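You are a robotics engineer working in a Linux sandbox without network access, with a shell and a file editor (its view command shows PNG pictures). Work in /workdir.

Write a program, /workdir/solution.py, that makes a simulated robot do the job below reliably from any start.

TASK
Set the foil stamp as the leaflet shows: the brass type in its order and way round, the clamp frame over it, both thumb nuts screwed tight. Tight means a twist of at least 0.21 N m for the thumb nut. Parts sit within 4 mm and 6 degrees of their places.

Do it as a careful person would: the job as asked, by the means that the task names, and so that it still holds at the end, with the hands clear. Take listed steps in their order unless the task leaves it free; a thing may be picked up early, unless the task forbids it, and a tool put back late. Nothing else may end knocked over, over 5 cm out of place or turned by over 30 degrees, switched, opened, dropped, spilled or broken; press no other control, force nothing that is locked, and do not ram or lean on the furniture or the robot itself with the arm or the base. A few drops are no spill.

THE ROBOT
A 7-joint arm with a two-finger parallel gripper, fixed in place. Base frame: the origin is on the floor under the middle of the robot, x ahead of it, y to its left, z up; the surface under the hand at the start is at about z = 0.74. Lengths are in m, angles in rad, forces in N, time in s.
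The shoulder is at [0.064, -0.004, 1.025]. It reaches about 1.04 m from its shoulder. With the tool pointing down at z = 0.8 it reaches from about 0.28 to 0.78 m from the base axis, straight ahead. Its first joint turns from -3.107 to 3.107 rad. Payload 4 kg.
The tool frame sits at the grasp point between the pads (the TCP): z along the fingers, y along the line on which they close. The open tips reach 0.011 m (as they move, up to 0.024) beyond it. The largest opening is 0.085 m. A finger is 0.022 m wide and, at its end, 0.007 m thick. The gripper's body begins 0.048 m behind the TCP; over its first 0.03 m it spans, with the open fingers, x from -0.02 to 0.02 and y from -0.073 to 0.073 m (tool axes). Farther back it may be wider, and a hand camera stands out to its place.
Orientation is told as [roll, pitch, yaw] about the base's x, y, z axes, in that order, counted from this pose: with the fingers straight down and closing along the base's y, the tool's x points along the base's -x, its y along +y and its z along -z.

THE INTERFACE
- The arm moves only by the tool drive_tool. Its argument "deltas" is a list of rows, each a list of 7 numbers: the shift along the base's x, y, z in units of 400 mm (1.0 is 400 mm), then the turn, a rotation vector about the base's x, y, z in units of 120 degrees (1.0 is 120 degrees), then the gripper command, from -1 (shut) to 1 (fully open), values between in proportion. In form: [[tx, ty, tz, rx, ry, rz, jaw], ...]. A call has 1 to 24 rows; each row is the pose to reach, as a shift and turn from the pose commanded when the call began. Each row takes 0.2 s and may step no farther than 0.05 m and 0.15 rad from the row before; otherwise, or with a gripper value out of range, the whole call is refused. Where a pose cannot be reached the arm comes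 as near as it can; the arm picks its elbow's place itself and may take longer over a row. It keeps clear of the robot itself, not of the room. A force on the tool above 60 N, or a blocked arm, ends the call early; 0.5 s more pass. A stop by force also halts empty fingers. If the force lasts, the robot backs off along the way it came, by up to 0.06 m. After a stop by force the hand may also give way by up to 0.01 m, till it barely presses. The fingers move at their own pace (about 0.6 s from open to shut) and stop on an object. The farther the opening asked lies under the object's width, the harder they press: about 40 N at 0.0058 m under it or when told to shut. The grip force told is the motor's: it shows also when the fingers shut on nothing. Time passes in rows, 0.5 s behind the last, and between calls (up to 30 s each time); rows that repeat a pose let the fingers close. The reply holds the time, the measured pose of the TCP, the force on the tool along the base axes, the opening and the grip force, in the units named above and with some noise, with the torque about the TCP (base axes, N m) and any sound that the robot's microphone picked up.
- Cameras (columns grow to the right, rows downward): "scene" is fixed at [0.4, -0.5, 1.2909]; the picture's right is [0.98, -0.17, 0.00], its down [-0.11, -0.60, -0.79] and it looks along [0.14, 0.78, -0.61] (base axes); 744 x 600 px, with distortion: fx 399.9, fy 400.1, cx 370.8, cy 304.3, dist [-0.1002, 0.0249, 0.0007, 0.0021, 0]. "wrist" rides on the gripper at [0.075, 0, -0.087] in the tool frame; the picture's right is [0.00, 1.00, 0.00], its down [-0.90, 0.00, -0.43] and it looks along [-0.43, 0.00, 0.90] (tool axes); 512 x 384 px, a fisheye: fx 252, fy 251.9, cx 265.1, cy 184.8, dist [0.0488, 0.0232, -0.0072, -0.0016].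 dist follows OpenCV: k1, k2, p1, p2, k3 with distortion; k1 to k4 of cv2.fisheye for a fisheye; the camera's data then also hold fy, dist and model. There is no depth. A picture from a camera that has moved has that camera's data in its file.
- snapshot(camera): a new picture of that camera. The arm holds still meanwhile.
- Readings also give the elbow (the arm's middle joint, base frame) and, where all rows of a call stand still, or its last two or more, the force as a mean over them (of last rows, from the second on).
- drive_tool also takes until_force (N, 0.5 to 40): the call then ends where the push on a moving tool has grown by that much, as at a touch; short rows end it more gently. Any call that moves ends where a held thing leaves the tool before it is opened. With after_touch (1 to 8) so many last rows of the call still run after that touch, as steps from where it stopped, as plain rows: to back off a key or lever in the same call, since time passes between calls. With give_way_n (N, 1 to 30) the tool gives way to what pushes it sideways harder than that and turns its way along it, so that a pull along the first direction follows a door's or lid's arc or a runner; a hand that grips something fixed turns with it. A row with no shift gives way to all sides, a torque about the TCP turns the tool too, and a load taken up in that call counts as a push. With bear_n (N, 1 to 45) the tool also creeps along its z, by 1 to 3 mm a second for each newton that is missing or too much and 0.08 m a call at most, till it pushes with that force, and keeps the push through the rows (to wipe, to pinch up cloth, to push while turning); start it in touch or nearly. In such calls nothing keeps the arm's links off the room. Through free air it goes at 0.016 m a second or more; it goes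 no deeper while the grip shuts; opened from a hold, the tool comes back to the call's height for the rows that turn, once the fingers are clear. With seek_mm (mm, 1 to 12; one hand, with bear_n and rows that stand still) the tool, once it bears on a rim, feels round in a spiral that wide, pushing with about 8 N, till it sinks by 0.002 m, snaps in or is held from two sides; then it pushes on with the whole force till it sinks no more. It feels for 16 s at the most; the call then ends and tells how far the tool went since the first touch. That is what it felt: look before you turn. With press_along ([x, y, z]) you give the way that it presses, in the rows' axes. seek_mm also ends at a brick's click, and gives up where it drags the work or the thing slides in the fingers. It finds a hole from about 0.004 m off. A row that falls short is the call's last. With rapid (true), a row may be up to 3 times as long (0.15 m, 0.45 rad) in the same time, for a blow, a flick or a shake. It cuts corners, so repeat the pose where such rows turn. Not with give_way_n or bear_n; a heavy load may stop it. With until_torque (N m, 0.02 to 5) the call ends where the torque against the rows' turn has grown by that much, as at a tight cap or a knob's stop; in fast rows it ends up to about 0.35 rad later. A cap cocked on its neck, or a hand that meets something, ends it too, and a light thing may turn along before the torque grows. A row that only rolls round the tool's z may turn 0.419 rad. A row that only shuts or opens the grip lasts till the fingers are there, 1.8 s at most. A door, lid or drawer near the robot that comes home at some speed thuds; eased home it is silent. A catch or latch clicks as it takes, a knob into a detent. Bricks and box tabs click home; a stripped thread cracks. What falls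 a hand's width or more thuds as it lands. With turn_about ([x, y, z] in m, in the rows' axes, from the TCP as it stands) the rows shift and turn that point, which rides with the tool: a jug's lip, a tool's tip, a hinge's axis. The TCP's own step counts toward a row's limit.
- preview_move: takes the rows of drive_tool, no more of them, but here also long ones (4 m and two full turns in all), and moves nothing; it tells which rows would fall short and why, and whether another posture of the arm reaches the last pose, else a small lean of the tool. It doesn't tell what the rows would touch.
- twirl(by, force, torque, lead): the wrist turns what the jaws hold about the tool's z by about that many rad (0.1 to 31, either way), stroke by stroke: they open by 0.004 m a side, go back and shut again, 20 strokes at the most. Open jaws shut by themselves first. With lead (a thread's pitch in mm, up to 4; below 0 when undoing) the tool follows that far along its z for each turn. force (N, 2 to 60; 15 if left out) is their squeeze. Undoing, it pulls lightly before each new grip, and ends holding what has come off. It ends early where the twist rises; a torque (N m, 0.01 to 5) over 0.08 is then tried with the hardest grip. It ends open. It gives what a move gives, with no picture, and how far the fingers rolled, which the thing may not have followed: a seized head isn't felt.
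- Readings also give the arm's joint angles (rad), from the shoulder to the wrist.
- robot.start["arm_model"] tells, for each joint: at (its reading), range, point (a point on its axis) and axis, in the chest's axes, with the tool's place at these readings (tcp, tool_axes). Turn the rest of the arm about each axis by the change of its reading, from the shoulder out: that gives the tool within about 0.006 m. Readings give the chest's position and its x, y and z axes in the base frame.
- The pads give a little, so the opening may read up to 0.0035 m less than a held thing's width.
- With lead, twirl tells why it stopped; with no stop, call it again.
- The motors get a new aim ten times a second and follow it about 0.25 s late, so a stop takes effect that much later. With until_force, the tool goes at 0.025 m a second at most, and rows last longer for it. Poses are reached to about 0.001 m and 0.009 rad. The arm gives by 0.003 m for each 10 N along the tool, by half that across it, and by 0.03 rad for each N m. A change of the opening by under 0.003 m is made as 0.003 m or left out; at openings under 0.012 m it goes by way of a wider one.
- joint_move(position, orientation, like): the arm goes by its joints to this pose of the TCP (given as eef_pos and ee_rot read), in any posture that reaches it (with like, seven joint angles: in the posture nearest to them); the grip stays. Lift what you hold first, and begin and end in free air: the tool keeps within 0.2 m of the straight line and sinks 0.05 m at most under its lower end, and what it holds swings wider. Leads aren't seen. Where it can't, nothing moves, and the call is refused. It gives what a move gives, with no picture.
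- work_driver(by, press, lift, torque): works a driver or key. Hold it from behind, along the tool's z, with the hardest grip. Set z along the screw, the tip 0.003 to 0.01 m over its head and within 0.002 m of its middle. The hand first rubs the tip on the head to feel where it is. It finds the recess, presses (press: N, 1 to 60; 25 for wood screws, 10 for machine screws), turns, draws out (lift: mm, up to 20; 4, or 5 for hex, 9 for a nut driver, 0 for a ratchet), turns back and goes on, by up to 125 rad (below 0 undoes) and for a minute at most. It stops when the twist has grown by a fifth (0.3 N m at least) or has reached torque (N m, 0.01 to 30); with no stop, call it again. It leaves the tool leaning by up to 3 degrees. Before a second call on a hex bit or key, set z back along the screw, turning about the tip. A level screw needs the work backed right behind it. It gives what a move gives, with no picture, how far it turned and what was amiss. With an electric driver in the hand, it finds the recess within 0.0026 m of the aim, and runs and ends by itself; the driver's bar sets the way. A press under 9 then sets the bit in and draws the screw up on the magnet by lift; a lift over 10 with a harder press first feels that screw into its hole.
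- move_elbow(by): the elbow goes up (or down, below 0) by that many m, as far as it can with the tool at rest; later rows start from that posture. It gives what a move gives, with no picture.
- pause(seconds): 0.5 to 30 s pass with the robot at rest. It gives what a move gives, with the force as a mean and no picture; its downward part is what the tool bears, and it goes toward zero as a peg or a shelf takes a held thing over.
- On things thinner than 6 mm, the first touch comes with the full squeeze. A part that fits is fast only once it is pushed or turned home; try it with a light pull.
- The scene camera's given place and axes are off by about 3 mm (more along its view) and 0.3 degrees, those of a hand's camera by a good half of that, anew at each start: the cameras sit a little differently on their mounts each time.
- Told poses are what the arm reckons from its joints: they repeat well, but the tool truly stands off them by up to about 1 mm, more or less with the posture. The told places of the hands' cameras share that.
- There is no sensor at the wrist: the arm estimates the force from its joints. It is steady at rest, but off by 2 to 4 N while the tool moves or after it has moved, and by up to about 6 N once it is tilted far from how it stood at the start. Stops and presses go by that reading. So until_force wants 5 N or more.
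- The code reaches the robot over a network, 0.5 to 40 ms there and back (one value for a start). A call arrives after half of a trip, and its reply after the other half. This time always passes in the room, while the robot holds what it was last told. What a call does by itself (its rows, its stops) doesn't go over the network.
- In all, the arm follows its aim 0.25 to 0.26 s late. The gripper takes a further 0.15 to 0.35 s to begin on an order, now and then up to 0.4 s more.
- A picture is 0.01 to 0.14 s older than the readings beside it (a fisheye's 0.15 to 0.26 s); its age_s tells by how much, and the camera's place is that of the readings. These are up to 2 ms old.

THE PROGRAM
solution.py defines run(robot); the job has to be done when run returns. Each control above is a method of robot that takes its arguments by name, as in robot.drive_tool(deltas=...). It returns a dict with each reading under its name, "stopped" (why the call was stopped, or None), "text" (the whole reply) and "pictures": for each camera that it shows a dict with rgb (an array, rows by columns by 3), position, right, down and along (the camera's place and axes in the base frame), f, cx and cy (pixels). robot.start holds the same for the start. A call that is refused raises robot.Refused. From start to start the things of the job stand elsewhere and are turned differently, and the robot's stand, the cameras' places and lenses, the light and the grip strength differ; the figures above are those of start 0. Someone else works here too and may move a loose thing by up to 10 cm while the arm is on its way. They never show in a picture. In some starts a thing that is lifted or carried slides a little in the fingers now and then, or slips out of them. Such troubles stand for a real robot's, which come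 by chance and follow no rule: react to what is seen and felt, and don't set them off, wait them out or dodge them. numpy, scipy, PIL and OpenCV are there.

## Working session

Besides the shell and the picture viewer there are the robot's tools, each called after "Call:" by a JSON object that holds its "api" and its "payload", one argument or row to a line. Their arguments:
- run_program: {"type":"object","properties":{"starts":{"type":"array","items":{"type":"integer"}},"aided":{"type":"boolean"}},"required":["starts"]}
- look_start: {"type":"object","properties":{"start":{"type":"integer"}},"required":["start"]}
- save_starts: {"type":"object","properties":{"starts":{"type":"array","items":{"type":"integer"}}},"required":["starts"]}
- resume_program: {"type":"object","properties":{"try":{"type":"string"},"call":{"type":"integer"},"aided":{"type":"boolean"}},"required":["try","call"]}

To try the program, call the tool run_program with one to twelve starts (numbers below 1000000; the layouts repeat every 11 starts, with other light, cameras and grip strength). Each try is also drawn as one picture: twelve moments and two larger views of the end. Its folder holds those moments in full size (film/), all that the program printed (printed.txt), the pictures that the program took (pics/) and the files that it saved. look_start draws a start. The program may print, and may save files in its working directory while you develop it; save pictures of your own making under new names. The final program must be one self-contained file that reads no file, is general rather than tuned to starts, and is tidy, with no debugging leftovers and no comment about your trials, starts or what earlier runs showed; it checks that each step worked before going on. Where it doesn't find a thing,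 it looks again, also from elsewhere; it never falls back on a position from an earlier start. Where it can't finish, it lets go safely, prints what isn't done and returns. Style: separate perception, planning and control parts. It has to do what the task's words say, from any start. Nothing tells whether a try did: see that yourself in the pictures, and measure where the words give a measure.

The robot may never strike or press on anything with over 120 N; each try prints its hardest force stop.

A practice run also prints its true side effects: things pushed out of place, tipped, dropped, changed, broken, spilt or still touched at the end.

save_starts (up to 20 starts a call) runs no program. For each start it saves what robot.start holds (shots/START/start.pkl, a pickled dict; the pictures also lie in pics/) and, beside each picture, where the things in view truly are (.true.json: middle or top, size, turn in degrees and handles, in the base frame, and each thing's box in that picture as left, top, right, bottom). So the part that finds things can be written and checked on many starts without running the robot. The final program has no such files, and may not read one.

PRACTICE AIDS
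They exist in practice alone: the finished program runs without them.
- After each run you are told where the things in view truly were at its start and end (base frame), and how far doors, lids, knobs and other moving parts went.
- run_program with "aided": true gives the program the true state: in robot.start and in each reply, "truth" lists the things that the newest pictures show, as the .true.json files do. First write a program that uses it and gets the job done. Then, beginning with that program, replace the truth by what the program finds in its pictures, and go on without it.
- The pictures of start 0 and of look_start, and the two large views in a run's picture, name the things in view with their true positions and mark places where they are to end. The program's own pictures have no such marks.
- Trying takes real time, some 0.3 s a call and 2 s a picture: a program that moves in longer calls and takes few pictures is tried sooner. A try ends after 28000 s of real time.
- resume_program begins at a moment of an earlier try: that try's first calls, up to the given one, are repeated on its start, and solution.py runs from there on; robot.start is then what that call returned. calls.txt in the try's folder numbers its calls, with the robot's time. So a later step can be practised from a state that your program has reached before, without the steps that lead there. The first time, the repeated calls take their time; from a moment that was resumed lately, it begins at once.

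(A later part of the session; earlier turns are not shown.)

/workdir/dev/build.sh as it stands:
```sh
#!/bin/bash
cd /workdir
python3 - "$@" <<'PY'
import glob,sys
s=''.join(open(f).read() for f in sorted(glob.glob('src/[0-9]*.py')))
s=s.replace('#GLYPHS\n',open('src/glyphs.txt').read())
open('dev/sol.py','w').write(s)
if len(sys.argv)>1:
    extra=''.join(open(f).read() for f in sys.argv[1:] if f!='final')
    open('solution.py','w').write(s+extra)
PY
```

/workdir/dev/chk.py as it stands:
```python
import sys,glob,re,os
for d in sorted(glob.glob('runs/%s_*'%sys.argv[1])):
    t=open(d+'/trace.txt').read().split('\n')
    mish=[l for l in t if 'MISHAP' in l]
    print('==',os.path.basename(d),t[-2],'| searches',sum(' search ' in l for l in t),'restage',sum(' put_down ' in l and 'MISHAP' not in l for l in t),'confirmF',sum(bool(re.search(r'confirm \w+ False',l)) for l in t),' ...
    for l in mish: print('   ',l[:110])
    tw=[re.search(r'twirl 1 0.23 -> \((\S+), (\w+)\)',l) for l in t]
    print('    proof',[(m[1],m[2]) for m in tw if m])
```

```bash
cd /workdir; grep -n -i "mishap\|chaos\|examine\|pick " runs/028_start234/trace.txt | tail -32 | cut -c1-200; ls runs/028_start234/pics | tail -130 | tr '\n' ' '
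```

```text
148:[499 t=713] pick frame True lean 0 gap 0.048 grip 35.3 q[0.468, 0.768, 0.417, 1.705, -0.422, 0.757, -1.417]
152:[508 t=723] CHAOS drop frame 0.6 0.0
153:[508 t=723] MISHAP sink chaos
155:[526 t=750] examine frame?(642,104) -> frame(642,103)err[ 0.2 -0.9  0.3] yaw0.1 tilt0/0
158:[535 t=773] pick frame True lean 0 gap 0.048 grip 34.6 q[0.38, 0.911, 0.41, 1.267, -0.374, 1.037, -1.494]
160:[536 t=775] MISHAP travel the arm was stopped on its way (stopped in row 7: the held thing left the tool; the commanded pose is now the measured one)
178:[570 t=830] examine frame?(537,100) -> frame(545,99)err[ 0.1 -0.4  0.2] yaw-0.3 tilt0/0
181:[579 t=842] pick frame True lean 0 gap 0.048 grip 34.7 q[0.459, 0.777, 0.417, 1.684, -0.422, 0.77, -1.419]
188:[606 t=878] examine nut?(512,-75) -> nut(511,-75) err[0.1 0.1 0.2] yaw0.0 tilt0/0
192:[615 t=889] MISHAP pick the part has left the fingers
196:[636 t=919] examine nut?(464,-201) -> nut(467,-199,t44) err[ 0.5 -0.2  0.4] yaw0.0 tilt44/44
199:[646 t=934] pick nut True lean 1 gap 0.028 grip 35.1 q[-0.548, 0.696, -0.131, 1.822, 0.148, 0.648, 0.328]
203:[663 t=962] examine nut?(510,-76) -> nut(510,-76) err[0.3 0.2 0.2] yaw0.0 tilt0/0
206:[672 t=972] pick nut True lean 0 gap 0.0272 grip 35.5 q[-0.271, 0.705, -0.15, 1.801, 0.159, 0.651, 0.03]
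209:[678 t=981] CHAOS drop nut 0.3 0.0
210:[678 t=981] MISHAP sink chaos
212:[697 t=1010] examine nut?(642,-18) -> nut?(642,-18) err[ -9.1 -18.7 -25.8] yaw0.0 tilt0/90 | nut?(523,-202,t7) nut?(642,-18) nut?(568,3)
214:[707 t=1024] examine nut?(642,-18) -> nut?(642,-18) err[ -9.1 -18.7 -25.8] yaw0.0 tilt0/90 | nut?(523,-202,t7) nut?(642,-18) nut?(568,3)
216:[717 t=1040] examine nut?(642,-18) -> nut?(642,-18) err[ -9.1 -18.7 -25.8] yaw0.0 tilt0/90 | nut?(523,-202,t7) nut?(642,-18) nut?(568,3)
217:[726 t=1053] examine nut?(523,-202,t7) -> nut(523,-202) err[-0.   0.2  0.2] yaw0.0 tilt0/0
220:[735 t=1063] pick nut True lean 0 gap 0.028 grip 34.9 q[-0.571, 0.794, -0.257, 1.62, 0.264, 0.766, 0.197]
222:[736 t=1065] MISHAP travel the arm was stopped on its way (stopped in row 6: the held thing left the tool; the commanded pose is now the measured one)
226:[757 t=1095] examine nut?(568,3) -> nut?(568,3) err[-82.9   1.5 -25.8] yaw0.0 tilt0/90 | nut?(642,-18) nut?(568,3) nut?(555,-152)
227:[766 t=1108] examine nut?(555,-152) -> GONE err[ 7.4 44.8  0.2] yaw0.0 tilt0/0 | nut?(642,-18) nut?(568,3) nut(548,-197)
230:[775 t=1118] pick nut True lean 0 gap 0.0276 grip 34.9 q[-0.403, 0.806, -0.024, 1.545, 0.019, 0.792, 0.375]
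243:[816 t=1368] examine nut?(568,3) -> GONE err[-73.9  22.5 -17.8] yaw0.0 tilt0/0 | nut?(642,-18)
257:[972 t=1612] examine nut?(766,42) -> nut?(766,42) err[-18.    4.4   0.2] yaw0.0 tilt0/90 | nut?(766,42)
258:[983 t=1626] examine nut?(766,42) -> GONE err[-18.    4.4   0.2] yaw0.0 tilt0/90 | nut?(774,27)
259:[993 t=1641] examine nut?(774,27) -> GONE err[-10.1 -11.   -7.8] yaw0.0 tilt0/90 | 
265:[1041 t=1720] MISHAP fetch the part 'nut' was not found or not taken up
267:[1060 t=1750] examine nut?(766,39) -> GONE err[-18.    1.    0.2] yaw0.0 tilt0/90 | nut?(783,30)
268:[1069 t=1763] examine nut?(783,30) -> GONE err[-1.2 -7.6 -7.8] yaw0.0 tilt0/90 | 
744_wrist.json 744_wrist.png 747_wrist.json 747_wrist.png 750_wrist.json 750_wrist.png 753_wrist.json 753_wrist.png 756_wrist.json 756_wrist.png 759_wrist.json 759_wrist.png 763_wrist.json 763_wrist.png 766_wrist.json 766_wrist.png 769_wrist.json 769_wrist.png 773_wrist.json 773_wrist.png 776_wrist.json 776_wrist.png 780_wrist.json 780_wrist.png 783_wrist.json 783_wrist.png 786_wrist.json 786_wrist.png 791_wrist.json 791_wrist.png 799_wrist.json 799_wrist.png 804_wrist.json 804_wrist.png 807_wrist.json 807_wrist.png 810_wrist.json 810_wrist.png 814_wrist.json 814_wrist.png 817_wrist.json 817_wrist.png 821_wrist.json 821_wrist.png 824_wrist.json 824_wrist.png 827_wrist.json 827_wrist.png 832_wrist.json 832_wrist.png 836_wrist.json 836_wrist.png 841_wrist.json 841_wrist.png 861_wrist.json 861_wrist.png 864_wrist.json 864_wrist.png 867_wrist.json 867_wrist.png 870_wrist.json 870_wrist.png 873_wrist.json 873_wrist.png 876_wrist.json 876_wrist.png 881_wrist.json 881_wrist.png 884_wrist.json 884_wrist.png 887_wrist.json 887_wrist.png 890_wrist.json 890_wrist.png 896_wrist.json 896_wrist.png 899_wrist.json 899_wrist.png 903_wrist.json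 903_wrist.png 906_wrist.json 906_wrist.png 911_wrist.json 911_wrist.png 914_wrist.json 914_wrist.png 919_wrist.json 919_wrist.png 922_wrist.json 922_wrist.png 925_wrist.json 925_wrist.png 930_wrist.json 930_wrist.png 933_wrist.json 933_wrist.png 936_wrist.json 936_wrist.png 939_wrist.json 939_wrist.png 945_wrist.json 945_wrist.png 948_wrist.json 948_wrist.png 952_wrist.json 952_wrist.png 955_wrist.json 955_wrist.png 960_wrist.json 960_wrist.png 963_wrist.json 963_wrist.png 968_wrist.json 968_wrist.png 971_wrist.json 971_wrist.png 974_wrist.json 974_wrist.png 979_wrist.json 979_wrist.png 982_wrist.json 982_wrist.png 985_wrist.json 985_wrist.png 988_wrist.json 988_wrist.png 994_wrist.json 994_wrist.png 997_wrist.json 997_wrist.png 
```

```bash
cd /workdir; ./py dev/m.py 028_start234 688 692 696 968 971 974 979 982 985 2>&1 | tail -3; ls runs/028_start234/pics | grep png | sed -n '/^68/p;/^69/p' | tr '\n' ' '; cat dev/m.py
```

```text
    return _nx.concatenate(arrs, 0, dtype=dtype, casting=casting)
           ~~~~~~~~~~~~~~~^^^^^^^^^^^^^^^^^^^^^^^^^^^^^^^^^^^^^^^
ValueError: all the input arrays must have same number of dimensions, but the array at index 0 has 2 dimension(s) and the array at index 1 has 3 dimension(s)
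681_wrist.png 685_wrist.png 690_wrist.png 694_wrist.png 699_wrist.png import cv2,sys,numpy as np
run=sys.argv[1]; ims=[cv2.imread(f'/workdir/runs/{run}/pics/{int(n):03d}_wrist.png') for n in sys.argv[2:]]
for im,n in zip(ims,sys.argv[2:]): cv2.putText(im,n,(20,30),0,0.8,(0,0,255),2)
while len(ims)%3: ims.append(ims[0]*0)
cv2.imwrite('/tmp/m.png',np.vstack([np.hstack(ims[i:i+3]) for i in range(0,len(ims),3)]))
```

```bash
cd /workdir; ./py dev/m.py 028_start234 685 690 694 968 971 974 979 982 985; sed -n 240,260p runs/028_start234/trace.txt | cut -c1-200
```

```text
[797 t=1343] twirl 1 0.23 -> (0.0, True) strokes 2 z 0.7924 the twist at the wrist rose to the torque asked for
[807 t=1356] track_holder True d[0.9 0.2 -0.0]r[0.0 0.0 0.0] sup 0.93
[807 t=1356] measure_nut True 18.46647612741895 [([0.737, 0.772], 0.0), ([0.766, 0.779], -94.0)]
[816 t=1368] examine nut?(568,3) -> GONE err[-73.9  22.5 -17.8] yaw0.0 tilt0/0 | nut?(642,-18)
[818 t=1372] joint_move  [0.536, 0.759, 0.028, 0.941, -0.016, 1.445, -0.515] None
[832 t=1396] joint_move  [0.846, 0.613, 0.038, 1.36, 0.185, 1.393, -2.44] None
[847 t=1420] joint_move  [0.555, 0.623, -0.033, 1.216, -0.159, 1.196, 1.04] None
[856 t=1434] move_elbow  [0.698, 0.524, 0.524, 1.45, -0.059, 1.274, -1.777] None
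[866 t=1448] joint_move  [0.532, 0.757, 0.023, 0.944, -0.014, 1.442, -0.517] None
[880 t=1471] joint_move  [0.838, 0.613, 0.024, 1.358, 0.192, 1.396, -2.44] None
[895 t=1495] joint_move  [0.557, 0.627, -0.031, 1.211, -0.155, 1.201, 1.042] None
[904 t=1510] move_elbow  [0.696, 0.525, 0.522, 1.449, -0.059, 1.272, -1.782] None
[914 t=1523] joint_move  [0.531, 0.757, 0.023, 0.942, -0.016, 1.443, -0.511] None
[928 t=1546] joint_move  [0.845, 0.613, 0.035, 1.36, 0.187, 1.395, -2.436] None
[943 t=1571] joint_move  [0.557, 0.625, -0.035, 1.213, -0.154, 1.199, 1.038] None
[952 t=1585] move_elbow  [0.698, 0.52, 0.527, 1.456, -0.063, 1.267, -1.777] None
[960 t=1593] search nut?(766,42)
[972 t=1612] examine nut?(766,42) -> nut?(766,42) err[-18.    4.4   0.2] yaw0.0 tilt0/90 | nut?(766,42)
[983 t=1626] examine nut?(766,42) -> GONE err[-18.    4.4   0.2] yaw0.0 tilt0/90 | nut?(774,27)
[993 t=1641] examine nut?(774,27) -> GONE err[-10.1 -11.   -7.8] yaw0.0 tilt0/90 | 
[995 t=1650] joint_move  [0.524, 0.754, 0.007, 0.948, -0.005, 1.436, -0.518] None
```

View /tmp/m.png

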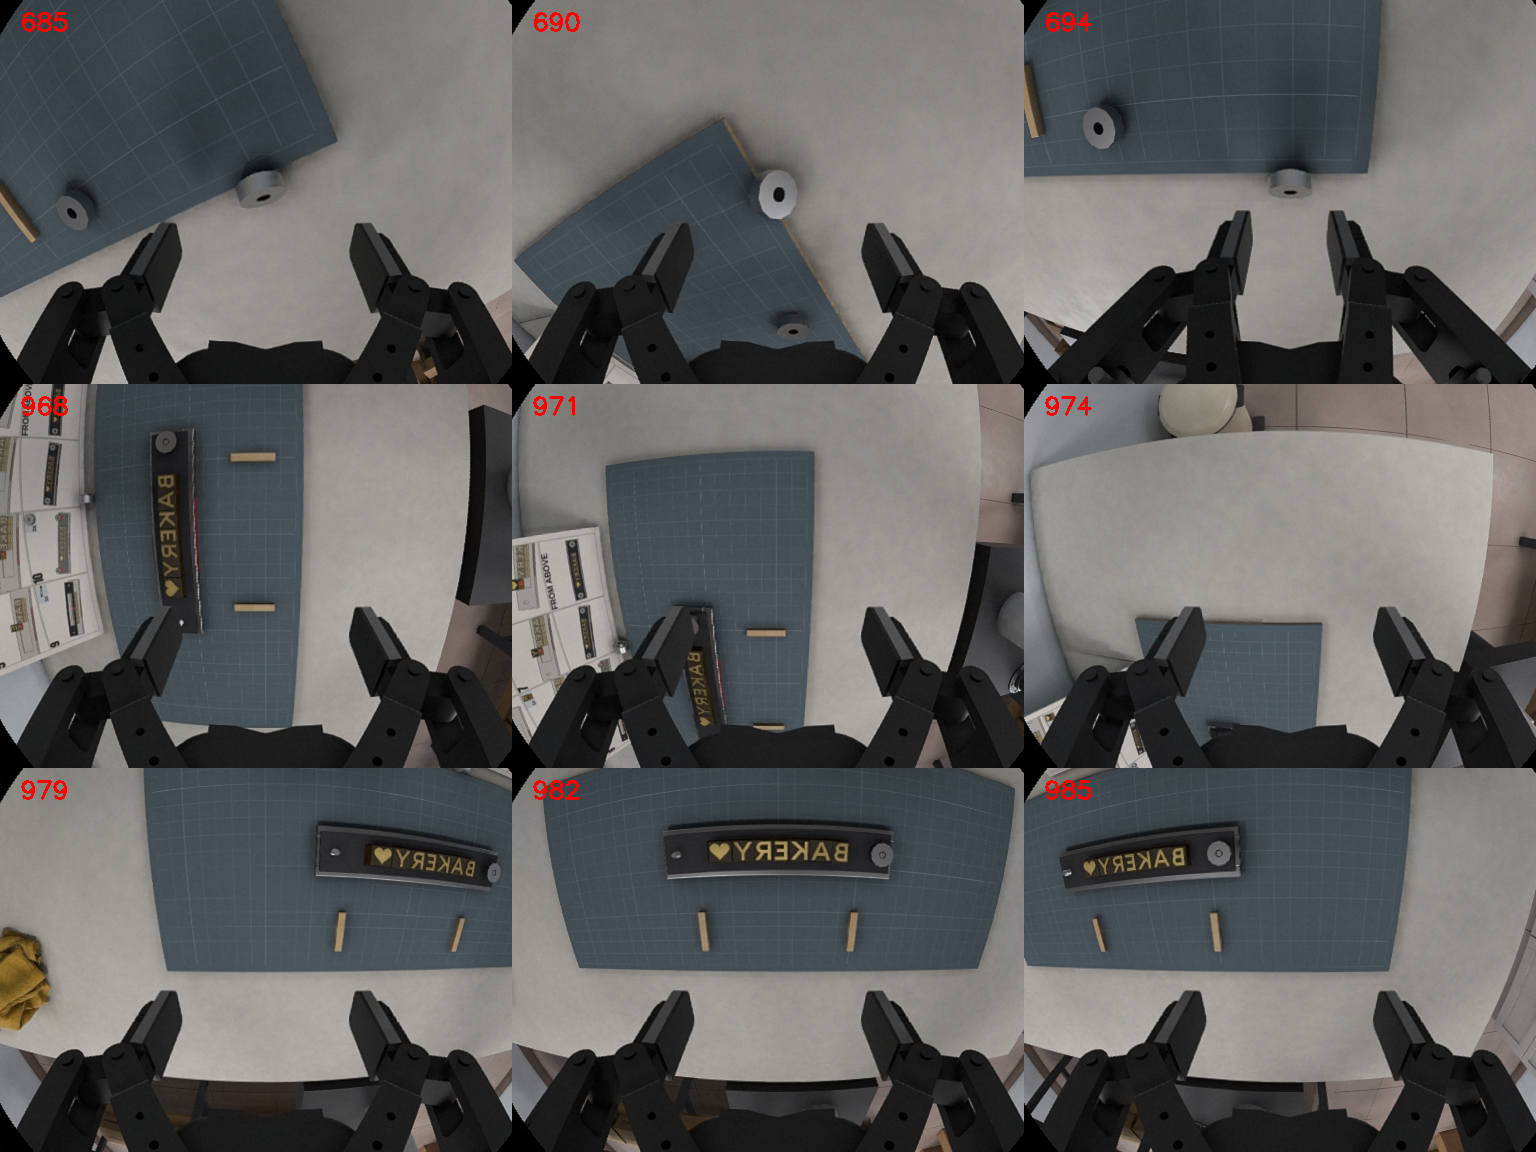

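```bash
cd /workdir; dev/build.sh final dev/log.py; tail -3 solution.py; df -h /workdir | tail -1
```

```text
            open('trace.txt','w').write('\n'.join(TR)+'\n'); pickle.dump(rec.log,open('log.pkl','wb'))

MOST_MISHAPS=10
/dev/vda        252G  9.1G   73G  12% /
```

Call:
{"api": "run_program", "payload": {
  "starts": [232,28,240,241,242,243,244,245,246,247,248,249],
  "aided": true
}}

```text
start 232: the program ran to its end; ended at 1087 s after 505 calls; force stops 0; side effects: none; picture: runs/029_start232/film.png
truly, at the start (base frame, m): brass heart type middle [0.752, 0.139, 0.76], turned -81.0 degrees; brass y type middle [0.699, 0.388, 0.76], turned -142.0 degrees; brass r type middle [0.755, -0.178, 0.76], turned -55.0 degrees; brass e type middle [0.556, 0.42, 0.76], turned 126.0 degrees; brass k type middle [0.585, -0.235, 0.76], turned -44.0 degrees; brass a type middle [0.743, 0.052, 0.76], turned 13.0 degrees; brass b type middle [0.607, 0.432, 0.76], turned 123.0 degrees; clamp frame middle [0.537, 0.1, 0.758], turned -90.0 degrees; thumb nut middle [0.395, -0.084, 0.746], turned 82.0 degrees; thumb nut middle [0.495, -0.09, 0.754], turned -46.0 degrees
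truly, at the end (base frame, m): brass heart type middle [0.642, 0.167, 0.768], turned -91.0 degrees; brass y type middle [0.642, 0.14, 0.768], turned -90.0 degrees; brass r type middle [0.642, 0.117, 0.768], turned -90.0 degrees; brass e type middle [0.642, 0.097, 0.768], turned -90.0 degrees; brass k type middle [0.643, 0.077, 0.768], turned -90.0 degrees; brass a type middle [0.642, 0.053, 0.768], turned -90.0 degrees; brass b type middle [0.643, 0.031, 0.768], turned -90.0 degrees; clamp frame middle [0.643, 0.1, 0.764], turned -90.0 degrees; thumb nut middle [0.642, -0.019, 0.772], turned 27.0 degrees; thumb nut middle [0.642, 0.221, 0.772], turned 173.0 degrees; type holder middle [0.642, 0.101, 0.763], turned -90.0 degrees; type work board middle [0.622, 0.1, 0.748], turned -90.0 degrees; foil stamp leaflet middle [0.899, 0.097, 0.873], turned -90.0 degrees
Trouble: the arm was stopped on its way (stopped in row 8: the held thing left the tool; the commanded pose is now the measured one).
The stamp is set and both thumb nuts are tight.

start 28: the program ran to its end; ended at 1090 s after 482 calls; force stops 0; side effects: none; picture: runs/029_start28/film.png
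truly, at the start (base frame, m): brass heart type middle [0.739, 0.231, 0.76], turned 101.0 degrees; brass y type middle [0.741, 0.366, 0.76], turned -9.0 degrees; brass r type middle [0.746, -0.192, 0.76], turned 162.0 degrees; brass e type middle [0.602, 0.34, 0.76], turned -90.0 degrees; brass k type middle [0.788, -0.245, 0.76], turned -159.0 degrees; brass a type middle [0.699, -0.126, 0.76], turned 180.0 degrees; brass b type middle [0.629, 0.378, 0.76], turned 71.0 degrees; clamp frame middle [0.587, 0.05, 0.758], turned -90.0 degrees; thumb nut middle [0.62, -0.335, 0.746], turned -79.0 degrees; thumb nut middle [0.537, -0.18, 0.754], turned -135.0 degrees
truly, at the end (base frame, m): brass heart type middle [0.692, 0.116, 0.768], turned -90.0 degrees; brass y type middle [0.692, 0.089, 0.768], turned -90.0 degrees; brass r type middle [0.692, 0.066, 0.768], turned -90.0 degrees; brass e type middle [0.692, 0.046, 0.768], turned -90.0 degrees; brass k type middle [0.692, 0.026, 0.768], turned -90.0 degrees; brass a type middle [0.692, 0.002, 0.768], turned -90.0 degrees; brass b type middle [0.692, -0.02, 0.768], turned -90.0 degrees; clamp frame middle [0.692, 0.051, 0.764], turned -90.0 degrees; thumb nut middle [0.693, 0.17, 0.772], turned -166.0 degrees; thumb nut middle [0.692, -0.07, 0.772], turned -73.0 degrees; type holder middle [0.692, 0.05, 0.763], turned -90.0 degrees; type work board middle [0.672, 0.05, 0.748], turned -90.0 degrees; foil stamp leaflet middle [0.941, 0.113, 0.873], turned -92.0 degrees
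The stamp is set and both thumb nuts are tight.

start 240: the program ran to its end; ended at 1155 s after 547 calls; force stops 0; side effects: none; picture: runs/029_start240/film.png
truly, at the start (base frame, m): brass heart type middle [0.783, 0.195, 0.76], turned 65.0 degrees; brass y type middle [0.648, 0.444, 0.752], turned 122.0 degrees; brass r type middle [0.704, -0.188, 0.76], turned -86.0 degrees; brass e type middle [0.494, 0.27, 0.749], turned 166.0 degrees; brass k type middle [0.67, -0.277, 0.76], turned -45.0 degrees; brass a type middle [0.778, 0.083, 0.76], turned 71.0 degrees; brass b type middle [0.688, 0.278, 0.76], turned 99.0 degrees; clamp frame middle [0.587, 0.05, 0.758], turned -90.0 degrees; thumb nut middle [0.45, -0.039, 0.746], turned 61.0 degrees; thumb nut middle [0.523, -0.119, 0.754], turned 140.0 degrees
truly, at the end (base frame, m): brass heart type middle [0.691, 0.114, 0.768], turned -90.0 degrees; brass y type middle [0.692, 0.088, 0.768], turned -90.0 degrees; brass r type middle [0.692, 0.066, 0.768], turned -90.0 degrees; brass e type middle [0.691, 0.046, 0.768], turned -90.0 degrees; brass k type middle [0.691, 0.026, 0.768], turned -90.0 degrees; brass a type middle [0.691, 0.002, 0.768], turned -90.0 degrees; brass b type middle [0.691, -0.02, 0.768], turned -90.0 degrees; clamp frame middle [0.691, 0.05, 0.764], turned -90.0 degrees; thumb nut middle [0.692, 0.17, 0.772], turned -23.0 degrees; thumb nut middle [0.691, -0.07, 0.772], turned -35.0 degrees; type holder middle [0.692, 0.05, 0.763], turned -90.0 degrees; type work board middle [0.672, 0.05, 0.748], turned -90.0 degrees; foil stamp leaflet middle [0.939, 0.05, 0.873], turned -90.0 degrees
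The stamp is set and both thumb nuts are tight.

start 241: the program ran to its end; ended at 1074 s after 485 calls; force stops 0; side effects: none; picture: runs/029_start241/film.png
truly, at the start (base frame, m): brass heart type middle [0.752, 0.117, 0.76], turned -4.0 degrees; brass y type middle [0.689, 0.32, 0.76], turned 126.0 degrees; brass r type middle [0.634, -0.227, 0.76], turned 162.0 degrees; brass e type middle [0.545, 0.168, 0.76], turned -84.0 degrees; brass k type middle [0.769, -0.283, 0.76], turned -157.0 degrees; brass a type middle [0.771, 0.062, 0.76], turned 170.0 degrees; brass b type middle [0.751, 0.242, 0.76], turned -111.0 degrees; clamp frame middle [0.587, 0.0, 0.758], turned -90.0 degrees; thumb nut middle [0.563, -0.284, 0.754], turned 140.0 degrees; thumb nut middle [0.497, -0.171, 0.746], turned -30.0 degrees; type work board middle [0.672, 0.0, 0.748], turned -90.0 degrees; type holder middle [0.692, 0.0, 0.763], turned -90.0 degrees
truly, at the end (base frame, m): brass heart type middle [0.692, 0.064, 0.768], turned -90.0 degrees; brass y type middle [0.692, 0.039, 0.768], turned -90.0 degrees; brass r type middle [0.692, 0.016, 0.768], turned -90.0 degrees; brass e type middle [0.692, -0.004, 0.768], turned -90.0 degrees; brass k type middle [0.692, -0.024, 0.768], turned -90.0 degrees; brass a type middle [0.692, -0.048, 0.768], turned -90.0 degrees; brass b type middle [0.691, -0.07, 0.768], turned -90.0 degrees; clamp frame middle [0.692, 0.0, 0.764], turned -90.0 degrees; thumb nut middle [0.692, -0.12, 0.772], turned -96.0 degrees; thumb nut middle [0.692, 0.12, 0.772], turned -146.0 degrees; type holder middle [0.692, 0.0, 0.763], turned -90.0 degrees; type work board middle [0.672, 0.0, 0.748], turned -90.0 degrees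; foil stamp leaflet middle [0.94, 0.002, 0.873], turned -90.0 degrees
The stamp is set and both thumb nuts are tight.

start 242: the program ran to its end; ended at 1100 s after 508 calls; force stops 0; side effects: none; picture: runs/029_start242/film.png
truly, at the start (base frame, m): brass heart type middle [0.732, 0.223, 0.76], turned 112.0 degrees; brass y type middle [0.698, 0.332, 0.76], turned 139.0 degrees; brass r type middle [0.675, -0.265, 0.756], turned -169.0 degrees; brass e type middle [0.49, 0.326, 0.76], turned -152.0 degrees; brass k type middle [0.733, -0.236, 0.76], turned 148.0 degrees; brass a type middle [0.745, 0.157, 0.76], turned -6.0 degrees; brass b type middle [0.587, 0.478, 0.752], turned -92.0 degrees; clamp frame middle [0.537, 0.1, 0.758], turned -90.0 degrees; thumb nut middle [0.547, -0.245, 0.754], turned -69.0 degrees; thumb nut middle [0.335, -0.108, 0.746], turned 108.0 degrees; type work board middle [0.622, 0.1, 0.748], turned -90.0 degrees; type holder middle [0.642, 0.1, 0.763], turned -90.0 degrees
truly, at the end (base frame, m): brass heart type middle [0.642, 0.166, 0.768], turned -91.0 degrees; brass y type middle [0.642, 0.139, 0.768], turned -90.0 degrees; brass r type middle [0.641, 0.116, 0.768], turned -90.0 degrees; brass e type middle [0.641, 0.097, 0.768], turned -90.0 degrees; brass k type middle [0.641, 0.077, 0.768], turned -90.0 degrees; brass a type middle [0.642, 0.053, 0.768], turned -90.0 degrees; brass b type middle [0.642, 0.03, 0.768], turned -90.0 degrees; clamp frame middle [0.641, 0.101, 0.764], turned -90.0 degrees; thumb nut middle [0.641, -0.02, 0.772], turned 147.0 degrees; thumb nut middle [0.642, 0.22, 0.772], turned 24.0 degrees; type holder middle [0.641, 0.1, 0.763], turned -90.0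 degrees; type work board middle [0.622, 0.1, 0.748], turned -90.0 degrees; foil stamp leaflet middle [0.898, 0.107, 0.873], turned -91.0 degrees
The stamp is set and both thumb nuts are tight.

start 243: the program ran to its end; ended at 1054 s after 454 calls; force stops 0; side effects: none; picture: runs/029_start243/film.png
truly, at the start (base frame, m): brass heart type middle [0.752, 0.139, 0.76], turned -81.0 degrees; brass y type middle [0.699, 0.388, 0.76], turned -142.0 degrees; brass r type middle [0.755, -0.178, 0.76], turned -55.0 degrees; brass e type middle [0.556, 0.42, 0.76], turned 126.0 degrees; brass k type middle [0.585, -0.235, 0.76], turned -44.0 degrees; brass a type middle [0.743, 0.052, 0.76], turned 13.0 degrees; brass b type middle [0.607, 0.432, 0.76], turned 123.0 degrees; clamp frame middle [0.537, 0.1, 0.758], turned -90.0 degrees; thumb nut middle [0.394, -0.084, 0.746], turned 82.0 degrees; thumb nut middle [0.495, -0.09, 0.754], turned -47.0 degrees; type holder middle [0.642, 0.1, 0.763], turned -90.0 degrees; type work board middle [0.622, 0.1, 0.748], turned -90.0 degrees
truly, at the end (base frame, m): brass heart type middle [0.642, 0.165, 0.768], turned -90.0 degrees; brass y type middle [0.642, 0.139, 0.768], turned -90.0 degrees; brass r type middle [0.642, 0.116, 0.768], turned -90.0 degrees; brass e type middle [0.642, 0.097, 0.768], turned -90.0 degrees; brass k type middle [0.642, 0.077, 0.768], turned -90.0 degrees; brass a type middle [0.642, 0.053, 0.768], turned -90.0 degrees; brass b type middle [0.642, 0.03, 0.768], turned -90.0 degrees; clamp frame middle [0.642, 0.1, 0.764], turned -90.0 degrees; thumb nut middle [0.642, 0.22, 0.772], turned -155.0 degrees; thumb nut middle [0.642, -0.02, 0.772], turned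 -70.0 degrees; type holder middle [0.642, 0.1, 0.763], turned -90.0 degrees; type work board middle [0.622, 0.1, 0.748], turned -90.0 degrees; foil stamp leaflet middle [0.899, 0.097, 0.873], turned -90.0 degrees
The stamp is set and both thumb nuts are tight.

start 244: the program ran to its end; ended at 1044 s after 468 calls; force stops 0; side effects: none; picture: runs/029_start244/film.png
truly, at the start (base frame, m): brass heart type middle [0.728, 0.075, 0.76], turned 6.0 degrees; brass y type middle [0.584, 0.283, 0.76], turned -20.0 degrees; brass r type middle [0.696, -0.235, 0.76], turned -117.0 degrees; brass e type middle [0.549, 0.347, 0.76], turned -170.0 degrees; brass k type middle [0.574, -0.238, 0.76], turned -99.0 degrees; brass a type middle [0.589, -0.112, 0.76], turned 148.0 degrees; brass b type middle [0.713, 0.413, 0.76], turned 166.0 degrees; clamp frame middle [0.537, 0.1, 0.758], turned -90.0 degrees; thumb nut middle [0.343, -0.035, 0.746], turned -93.0 degrees; thumb nut middle [0.422, -0.142, 0.746], turned -139.0 degrees; type work board middle [0.622, 0.1, 0.748], turned -90.0 degrees; type holder middle [0.642, 0.1, 0.763], turned -90.0 degrees
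truly, at the end (base frame, m): brass heart type middle [0.643, 0.165, 0.768], turned -90.0 degrees; brass y type middle [0.642, 0.138, 0.768], turned -90.0 degrees; brass r type middle [0.643, 0.116, 0.768], turned -90.0 degrees; brass e type middle [0.643, 0.096, 0.768], turned -90.0 degrees; brass k type middle [0.642, 0.076, 0.768], turned -90.0 degrees; brass a type middle [0.643, 0.052, 0.768], turned -90.0 degrees; brass b type middle [0.642, 0.029, 0.768], turned -90.0 degrees; clamp frame middle [0.643, 0.101, 0.764], turned -90.0 degrees; thumb nut middle [0.643, 0.22, 0.772], turned -53.0 degrees; thumb nut middle [0.642, -0.02, 0.772], turned -9.0 degrees; type holder middle [0.642, 0.1, 0.763], turned -90.0 degrees; type work board middle [0.622, 0.1, 0.748], turned -90.0 degrees; foil stamp leaflet middle [0.889, 0.094, 0.873], turned -91.0 degrees
The stamp is set and both thumb nuts are tight.

start 245: the program ran to its end; ended at 1174 s after 558 calls; force stops 0; side effects: none; picture: runs/029_start245/film.png
truly, at the start (base frame, m): brass heart type middle [0.734, 0.222, 0.76], turned 178.0 degrees; brass y type middle [0.755, 0.335, 0.76], turned -18.0 degrees; brass r type middle [0.677, -0.224, 0.76], turned 94.0 degrees; brass e type middle [0.423, 0.271, 0.752], turned -104.0 degrees; brass k type middle [0.675, -0.171, 0.76], turned 24.0 degrees; brass a type middle [0.748, -0.039, 0.76], turned -13.0 degrees; brass b type middle [0.629, 0.431, 0.76], turned -179.0 degrees; clamp frame middle [0.537, 0.1, 0.758], turned -90.0 degrees; thumb nut middle [0.511, -0.075, 0.754], turned 170.0 degrees; thumb nut middle [0.468, -0.199, 0.752], turned -41.0 degrees; type work board middle [0.622, 0.1, 0.748], turned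 -90.0 degrees; type holder middle [0.642, 0.1, 0.763], turned -90.0 degrees
truly, at the end (base frame, m): brass heart type middle [0.642, 0.165, 0.768], turned -90.0 degrees; brass y type middle [0.642, 0.139, 0.768], turned -90.0 degrees; brass r type middle [0.642, 0.117, 0.768], turned -90.0 degrees; brass e type middle [0.641, 0.097, 0.768], turned -90.0 degrees; brass k type middle [0.642, 0.077, 0.768], turned -90.0 degrees; brass a type middle [0.642, 0.053, 0.768], turned -90.0 degrees; brass b type middle [0.642, 0.03, 0.768], turned -90.0 degrees; clamp frame middle [0.642, 0.101, 0.764], turned -90.0 degrees; thumb nut middle [0.642, -0.019, 0.772], turned -91.0 degrees; thumb nut middle [0.642, 0.221, 0.772], turned 169.0 degrees; type holder middle [0.642, 0.101, 0.763], turned -90.0 degrees; type work board middle [0.622, 0.1, 0.748], turned -90.0 degrees; foil stamp leaflet middle [0.89, 0.05, 0.873], turned -90.0 degrees
Trouble: the arm was stopped on its way (stopped in row 13: the held thing left the tool; the commanded pose is now the measured one).
The stamp is set and both thumb nuts are tight.

start 246: the program ran to its end; ended at 1076 s after 490 calls; force stops 0; side effects: none; picture: runs/029_start246/film.png
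truly, at the start (base frame, m): brass heart type middle [0.735, 0.199, 0.76], turned 162.0 degrees; brass y type middle [0.598, 0.368, 0.76], turned 91.0 degrees; brass r type middle [0.621, -0.264, 0.76], turned 170.0 degrees; brass e type middle [0.552, 0.413, 0.756], turned -141.0 degrees; brass k type middle [0.581, -0.187, 0.76], turned 107.0 degrees; brass a type middle [0.746, -0.095, 0.76], turned -121.0 degrees; brass b type middle [0.714, 0.342, 0.76], turned -148.0 degrees; clamp frame middle [0.537, 0.05, 0.758], turned -90.0 degrees; thumb nut middle [0.554, -0.284, 0.754], turned 2.0 degrees; thumb nut middle [0.386, -0.165, 0.746], turned 73.0 degrees; type work board middle [0.622, 0.05, 0.748], turned -90.0 degrees; type holder middle [0.642, 0.05, 0.763], turned -90.0 degrees
truly, at the end (base frame, m): brass heart type middle [0.642, 0.115, 0.768], turned -90.0 degrees; brass y type middle [0.642, 0.089, 0.768], turned -90.0 degrees; brass r type middle [0.642, 0.067, 0.768], turned -90.0 degrees; brass e type middle [0.642, 0.047, 0.768], turned -90.0 degrees; brass k type middle [0.642, 0.027, 0.768], turned -90.0 degrees; brass a type middle [0.642, 0.003, 0.768], turned -90.0 degrees; brass b type middle [0.642, -0.019, 0.768], turned -90.0 degrees; clamp frame middle [0.642, 0.051, 0.764], turned -90.0 degrees; thumb nut middle [0.642, -0.069, 0.772], turned 70.0 degrees; thumb nut middle [0.642, 0.171, 0.772], turned -39.0 degrees; type holder middle [0.642, 0.051, 0.763], turned -90.0 degrees; type work board middle [0.622, 0.05, 0.748], turned -90.0 degrees; foil stamp leaflet middle [0.899, 0.022, 0.873], turned -90.0 degrees
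The stamp is set and both thumb nuts are tight.

start 247: the program ran to its end; ended at 1490 s after 777 calls; force stops 0; side effects: none; picture: runs/029_start247/film.png
truly, at the start (base frame, m): brass heart type middle [0.597, 0.089, 0.76], turned -149.0 degrees; brass y type middle [0.626, 0.228, 0.76], turned 14.0 degrees; brass r type middle [0.612, -0.359, 0.76], turned -18.0 degrees; brass e type middle [0.55, 0.283, 0.752], turned -125.0 degrees; brass k type middle [0.736, -0.367, 0.76], turned -7.0 degrees; brass a type middle [0.727, -0.07, 0.76], turned 163.0 degrees; brass b type middle [0.719, 0.277, 0.75], turned 86.0 degrees; clamp frame middle [0.537, -0.1, 0.758], turned -90.0 degrees; thumb nut middle [0.543, -0.492, 0.746], turned 123.0 degrees; thumb nut middle [0.507, -0.44, 0.754], turned -16.0 degrees; type holder middle [0.642, -0.1, 0.763], turned -90.0 degrees; type work board middle [0.622, -0.1, 0.748], turned -90.0 degrees
truly, at the end (base frame, m): brass heart type middle [0.642, -0.035, 0.768], turned -90.0 degrees; brass y type middle [0.643, -0.061, 0.768], turned -90.0 degrees; brass r type middle [0.642, -0.084, 0.768], turned -90.0 degrees; brass e type middle [0.642, -0.103, 0.768], turned -90.0 degrees; brass k type middle [0.642, -0.124, 0.768], turned -90.0 degrees; brass a type middle [0.642, -0.148, 0.768], turned -90.0 degrees; brass b type middle [0.642, -0.17, 0.768], turned -90.0 degrees; clamp frame middle [0.643, -0.101, 0.764], turned -90.0 degrees; thumb nut middle [0.642, -0.22, 0.772], turned -49.0 degrees; thumb nut middle [0.642, 0.02, 0.772], turned 133.0 degrees; type holder middle [0.642, -0.1, 0.763], turned -90.0 degrees; type work board middle [0.622, -0.1, 0.748], turned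 -90.0 degrees; foil stamp leaflet middle [0.888, -0.076, 0.873], turned -90.0 degrees
Trouble: the arm was stopped on its way (stopped in row 4: the held thing left the tool; the commanded pose is now the measured one).
Trouble: the arm was stopped on its way (stopped in row 2: the held thing left the tool; the commanded pose is now the measured one).
Trouble: the arm was stopped on its way (stopped in row 9: the held thing left the tool; the commanded pose is now the measured one).
Trouble: the arm was stopped on its way (stopped in row 5: the held thing left the tool; the commanded pose is now the measured one).
Trouble: the arm was stopped on its way (stopped in row 6: the held thing left the tool; the commanded pose is now the measured one).
The stamp is set and both thumb nuts are tight.

start 248: the program ran to its end; ended at 1322 s after 646 calls; force stops 0; side effects: none; picture: runs/029_start248/film.png
truly, at the start (base frame, m): brass heart type middle [0.739, 0.231, 0.76], turned 101.0 degrees; brass y type middle [0.741, 0.366, 0.76], turned -9.0 degrees; brass r type middle [0.746, -0.192, 0.76], turned 162.0 degrees; brass e type middle [0.602, 0.34, 0.76], turned -90.0 degrees; brass k type middle [0.788, -0.245, 0.76], turned -159.0 degrees; brass a type middle [0.699, -0.126, 0.76], turned 180.0 degrees; brass b type middle [0.629, 0.378, 0.76], turned 71.0 degrees; clamp frame middle [0.587, 0.05, 0.758], turned -90.0 degrees; thumb nut middle [0.62, -0.335, 0.746], turned -79.0 degrees; thumb nut middle [0.537, -0.18, 0.754], turned -135.0 degrees; type work board middle [0.672, 0.05, 0.748], turned -90.0 degrees; type holder middle [0.692, 0.05, 0.763], turned -90.0 degrees
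truly, at the end (base frame, m): brass heart type middle [0.693, 0.115, 0.768], turned -91.0 degrees; brass y type middle [0.692, 0.088, 0.768], turned -90.0 degrees; brass r type middle [0.692, 0.066, 0.768], turned -90.0 degrees; brass e type middle [0.692, 0.046, 0.768], turned -90.0 degrees; brass k type middle [0.692, 0.026, 0.768], turned -90.0 degrees; brass a type middle [0.692, 0.002, 0.768], turned -90.0 degrees; brass b type middle [0.692, -0.021, 0.768], turned -90.0 degrees; clamp frame middle [0.692, 0.049, 0.764], turned -90.0 degrees; thumb nut middle [0.692, -0.071, 0.772], turned -10.0 degrees; thumb nut middle [0.692, 0.169, 0.772], turned -176.0 degrees; type holder middle [0.692, 0.049, 0.763], turned -90.0 degrees; type work board middle [0.672, 0.05, 0.748], turned -90.0 degrees; foil stamp leaflet middle [0.941, 0.112, 0.873], turned -92.0 degrees
Trouble: the arm was stopped on its way (stopped in row 6: the held thing left the tool; the commanded pose is now the measured one).
Trouble: the arm was stopped on its way (stopped in row 9: the held thing left the tool; the commanded pose is now the measured one).
The stamp is set and both thumb nuts are tight.

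start 249: the program ran to its end; ended at 1063 s after 479 calls; force stops 0; side effects: none; picture: runs/029_start249/film.png
truly, at the start (base frame, m): brass heart type middle [0.72, 0.289, 0.76], turned -172.0 degrees; brass y type middle [0.638, 0.407, 0.76], turned 33.0 degrees; brass r type middle [0.613, -0.182, 0.76], turned 104.0 degrees; brass e type middle [0.515, 0.283, 0.76], turned 41.0 degrees; brass k type middle [0.656, -0.279, 0.752], turned -136.0 degrees; brass a type middle [0.755, -0.079, 0.76], turned -23.0 degrees; brass b type middle [0.624, 0.331, 0.76], turned -69.0 degrees; clamp frame middle [0.537, 0.1, 0.758], turned -90.0 degrees; thumb nut middle [0.549, -0.069, 0.754], turned 150.0 degrees; thumb nut middle [0.482, -0.203, 0.754], turned 89.0 degrees; type work board middle [0.622, 0.1, 0.748], turned -90.0 degrees; type holder middle [0.642, 0.1, 0.763], turned -90.0 degrees
truly, at the end (base frame, m): brass heart type middle [0.642, 0.166, 0.768], turned -91.0 degrees; brass y type middle [0.642, 0.139, 0.768], turned -90.0 degrees; brass r type middle [0.642, 0.116, 0.768], turned -90.0 degrees; brass e type middle [0.642, 0.097, 0.768], turned -90.0 degrees; brass k type middle [0.642, 0.077, 0.768], turned -90.0 degrees; brass a type middle [0.642, 0.053, 0.768], turned -90.0 degrees; brass b type middle [0.642, 0.03, 0.768], turned -90.0 degrees; clamp frame middle [0.642, 0.101, 0.764], turned -90.0 degrees; thumb nut middle [0.642, 0.22, 0.772], turned 158.0 degrees; thumb nut middle [0.642, -0.02, 0.772], turned -83.0 degrees; type holder middle [0.642, 0.1, 0.763], turned -90.0 degrees; type work board middle [0.622, 0.1, 0.748], turned -90.0 degrees; foil stamp leaflet middle [0.899, 0.078, 0.873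], turned -90.0 degrees
The stamp is set and both thumb nuts are tight.
```

```bash
cd /workdir; for r in 247 248 245 232; do echo == $r; grep -B2 -i "mishap" runs/029_start$r/trace.txt | grep -v "^--" | cut -c1-130; done; ./py dev/chk.py 029 | cut -c1-200 | tail -30
```

```text
== 247
[160 t=238] pick A True lean 0 gap 0.024 grip 31.8 q[-0.04, 1.107, 0.188, 0.84, -0.183, 1.21, -0.113]
[161 t=239] STOP drive_tool stopped in row 4: the held thing left the tool; the commanded pose is now the measured one
[161 t=239] MISHAP travel the arm was stopped on its way (stopped in row 4: the held thing left the tool; the commanded pose is no
[304 t=433] pick E True lean 0 gap 0.0243 grip 0.0 q[0.405, 0.899, -0.215, 1.365, 0.209, 0.901, 0.293]
[305 t=434] STOP drive_tool stopped in row 2: the held thing left the tool; the commanded pose is now the measured one
[305 t=434] MISHAP travel the arm was stopped on its way (stopped in row 2: the held thing left the tool; the commanded pose is no
[537 t=747] pick nut True lean 0 gap 0.0279 grip 31.8 q[-0.757, 1.183, 0.138, 0.702, -0.14, 1.264, 0.328]
[538 t=749] STOP drive_tool stopped in row 9: the held thing left the tool; the commanded pose is now the measured one
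[538 t=749] MISHAP travel the arm was stopped on its way (stopped in row 9: the held thing left the tool; the commanded pose is no
[560 t=781] pick nut True lean 0 gap 0.0273 grip 32.2 q[-0.597, 1.023, 0.415, 1.096, -0.398, 1.098, -1.602]
[561 t=783] STOP drive_tool stopped in row 5: the held thing left the tool; the commanded pose is now the measured one
[561 t=783] MISHAP travel the arm was stopped on its way (stopped in row 5: the held thing left the tool; the commanded pose is no
[655 t=1115] pick nut True lean 45 gap 0.0276 grip 31.7 q[-0.356, 1.005, 0.183, 1.496, 1.138, 0.602, 1.047]
[657 t=1120] STOP drive_tool stopped in row 6: the held thing left the tool; the commanded pose is now the measured one
[657 t=1120] MISHAP travel the arm was stopped on its way (stopped in row 6: the held thing left the tool; the commanded pose is n
== 248
[423 t=612] pick nut True lean 0 gap 0.0273 grip 29.3 q[-0.541, 0.803, -0.295, 1.609, 0.311, 0.771, 1.677]
[424 t=613] STOP drive_tool stopped in row 6: the held thing left the tool; the commanded pose is now the measured one
[424 t=613] MISHAP travel the arm was stopped on its way (stopped in row 6: the held thing left the tool; the commanded pose is no
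[512 t=927] pick nut True lean 0 gap 0.0273 grip 28.7 q[-0.29, 0.815, 0.01, 1.524, -0.003, 0.803, 0.295]
[513 t=929] STOP drive_tool stopped in row 9: the held thing left the tool; the commanded pose is now the measured one
[513 t=929] MISHAP travel the arm was stopped on its way (stopped in row 9: the held thing left the tool; the commanded pose is no
== 245
[62 t=102] pick B True lean 0 gap 0.024 grip 25.0 q[0.628, 1.288, -0.098, 0.424, 0.096, 1.429, -0.656]
[63 t=106] STOP drive_tool stopped in row 13: the held thing left the tool; the commanded pose is now the measured one
[63 t=106] MISHAP travel the arm was stopped on its way (stopped in row 13: the held thing left the tool; the commanded pose is no
== 232
[62 t=103] pick B True lean 0 gap 0.0241 grip 36.4 q[0.684, 1.204, 0.08, 0.607, -0.075, 1.339, -1.641]
[63 t=105] STOP drive_tool stopped in row 8: the held thing left the tool; the commanded pose is now the measured one
[63 t=105] MISHAP travel the arm was stopped on its way (stopped in row 8: the held thing left the tool; the commanded pose is now
== 029_start240 [547 t=1155] cpu 36 | searches 0 restage 4 confirmF 0 hop 0 fitF 0 trackF 0
    proof [('0.017', 'True'), ('0.017', 'True')]
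== 029_start241 [485 t=1074] cpu 30 | searches 0 restage 2 confirmF 0 hop 0 fitF 0 trackF 0
    proof [('0.017', 'True'), ('0.0', 'True')]
== 029_start242 [508 t=1100] cpu 31 | searches 0 restage 2 confirmF 0 hop 2 fitF 0 trackF 0
    proof [('0.0', 'True'), ('0.035', 'True')]
== 029_start243 [454 t=1054] cpu 27 | searches 0 restage 1 confirmF 0 hop 0 fitF 0 trackF 0
    proof [('0.035', 'True'), ('0.0', 'True')]
== 029_start244 [468 t=1044] cpu 26 | searches 0 restage 1 confirmF 0 hop 1 fitF 0 trackF 0
    proof [('0.035', 'True'), ('0.035', 'True')]
== 029_start245 [558 t=1174] cpu 31 | searches 0 restage 3 confirmF 0 hop 0 fitF 0 trackF 0
    [63 t=106] MISHAP travel the arm was stopped on its way (stopped in row 13: the held thing left the tool; the 
    proof [('0.017', 'True'), ('0.035', 'True')]
== 029_start246 [490 t=1076] cpu 28 | searches 0 restage 2 confirmF 0 hop 0 fitF 0 trackF 0
    proof [('0.035', 'True'), ('0.0', 'True')]
== 029_start247 [777 t=1490] cpu 45 | searches 0 restage 5 confirmF 0 hop 1 fitF 0 trackF 0
    [161 t=239] MISHAP travel the arm was stopped on its way (stopped in row 4: the held thing left the tool; the 
    [305 t=434] MISHAP travel the arm was stopped on its way (stopped in row 2: the held thing left the tool; the 
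    [538 t=749] MISHAP travel the arm was stopped on its way (stopped in row 9: the held thing left the tool; the 
    [561 t=783] MISHAP travel the arm was stopped on its way (stopped in row 5: the held thing left the tool; the 
    [657 t=1120] MISHAP travel the arm was stopped on its way (stopped in row 6: the held thing left the tool; the
    proof [('0.017', 'True'), ('0.035', 'True')]
== 029_start248 [646 t=1322] cpu 37 | searches 0 restage 4 confirmF 0 hop 1 fitF 0 trackF 0
    [424 t=613] MISHAP travel the arm was stopped on its way (stopped in row 6: the held thing left the tool; the 
    [513 t=929] MISHAP travel the arm was stopped on its way (stopped in row 9: the held thing left the tool; the 
    proof [('0.035', 'True'), ('0.017', 'True')]
== 029_start249 [479 t=1063] cpu 29 | searches 0 restage 1 confirmF 0 hop 0 fitF 0 trackF 0
    proof [('0.035', 'True'), ('0.035', 'True')]
== 029_start28 [482 t=1090] cpu 27 | searches 0 restage 2 confirmF 0 hop 0 fitF 0 trackF 0
    proof [('0.017', 'True'), ('0.0', 'True')]
```

```bash
cd /workdir; dev/build.sh final; awk 'length>120{print FILENAME": "FNR": "length}' src/*.py | tr '\n' ';'; echo; awk 'length>120' solution.py | wc -l; wc solution.py; cat > dev/unused.py <<'E'
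import ast,re,collections
s=open('/workdir/solution.py').read(); t=ast.parse(s)
names=set()
for n in ast.walk(t):
    if isinstance(n,(ast.FunctionDef,ast.ClassDef)): names.add(n.name)
    if isinstance(n,ast.Name) and isinstance(n.ctx,ast.Store): names.add(n.id)
    if isinstance(n,ast.Attribute) and isinstance(n.ctx,ast.Store): names.add(n.attr)
    if isinstance(n,ast.arg): names.add(n.arg)
    if isinstance(n,ast.alias): names.add(n.asname or n.name)
c=collections.Counter(re.findall(r'\w+',s))
print([n for n in names if c[n]<2])
for f in ast.walk(t):
    if isinstance(f,ast.FunctionDef):
        st={n.id for n in ast.walk(f) if isinstance(n,ast.Name) and isinstance(n.ctx,ast.Store)}|{a.arg for a in f.args.args}
        ld={n.id for n in ast.walk(f) if isinstance(n,ast.Name) and isinstance(n.ctx,ast.Load)}
        u=st-ld-{'_','self'}
        if u: print(f.name,u)
E
./py dev/unused.py; grep -n "^GLYPHS" -A14 solution.py | cut -c1-130; grep -n "#" solution.py | grep -v "====\|----" | cut -c1-160
```

```text
src/20_models.py: 137: 125;src/40_finding.py: 108: 121;src/40_finding.py: 119: 122;src/40_finding.py: 302: 127;src/40_finding.py: 353: 122;src/40_finding.py: 354: 124;src/40_finding.py: 462: 123;src/40_finding.py: 477: 121;src/40_finding.py: 559: 124;src/40_finding.py: 606: 123;src/50_planning.py: 36: 124;src/50_planning.py: 55: 123;src/50_planning.py: 96: 124;src/50_planning.py: 232: 123;src/50_planning.py: 249: 121;src/50_planning.py: 259: 126;src/50_planning.py: 304: 121;src/50_planning.py: 339: 124;src/70_control.py: 46: 124;
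19
 1979 11449 97416 solution.py
['__matmul__', '__call__']
176:GLYPHS = {
177-    "B": ("-6 -103 75 -103 75 102 0 102 -24 98 -48 84 -62 51 -59 26 -52 10 -70 -16 -74 -47 -63 -77 -41 -96",
178-          "-38 -41 -32 -22 -14 -13 40 -13 40 -67 -15 -67 -30 -59", "-25 47 -19 61 -4 67 40 67 40 23 -8 23 -21 31"),
179-    "A": ("105 -102 18 102 -18 102 -105 -102 -69 -102 -48 -56 48 -56 69 -102", "-32 -20 0 54 32 -20"),
180-    "K": ("89 -102 89 102 54 102 54 12 -47 102 -93 99 -4 12 -93 -99 -53 -102 25 -12 54 -39 54 -102",),
181-    "E": ("68 -102 68 102 -67 102 -67 67 32 67 32 21 -47 21 -47 -15 32 -15 32 -68 -67 -68 -67 -102",),
182-    "R": ("-47 -102 11 -24 46 -24 46 -102 81 -102 81 102 -14 102 -40 96 -63 79 -77 44 -74 20 -61 -4 -33 -23 -86 -99",
183-          "-42 41 -37 54 -22 65 -8 67 46 67 46 11 -16 11 -35 23"),
184-    "Y": ("17 -102 17 -23 100 99 62 102 0 16 -62 102 -100 99 -17 -23 -17 -102",),
185-    "heart": ("0 -93 34 -55 86 -11 106 18 111 43 104 66 91 81 73 91 48 94 24 86 0 60 -24 86 -48 94 -73 91 -91 81 "
186-              "-104 66 -111 43 -106 18 -86 -11 -34 -55",),
187-}
188-
189-HOLDER_SIZE = (0.280, 0.060, 0.013)
190-POCKET_LENGTH, POCKET_WIDTH, POCKET_FLOOR = 0.160, 0.0344, 0.008
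17:# Geometry
157:# Models of the things and of the hand
164:# A type's own axes: origin under its foot, x along the row, y towards the letter's top, z out of its face.
165:# The leaflet sets the types from the holder's +x end on, with the red stripe on the holder's -y side.
171:# The ways a part can rest, by the turns it takes to stand it up: on its foot, on a side, upside down.
175:# Outlines of the mirrored letters as x, y pairs in tenths of a millimetre; later rings are counters.
199:# The heights of a nut's underside on the holder: where it meets the thread, and down on the frame.
213:        # A marking lies on a face that looks along z, with its brighter side to the left of its edges.
363:# Perception
396:        # Logarithms of the colours, balanced so that the brightest quarter of the picture is grey.
1126:            # A held part hides most of the few edges that tell the holder's place along the row.
1176:# Planning
1189:# Rounds of tool poses from which the camera sees the whole work area.
1317:    # The pads stay behind the side of the type that meets its neighbour.
1535:# Control
1652:# The job
1879:                # It also stops short if it has slid down in the fingers.
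```

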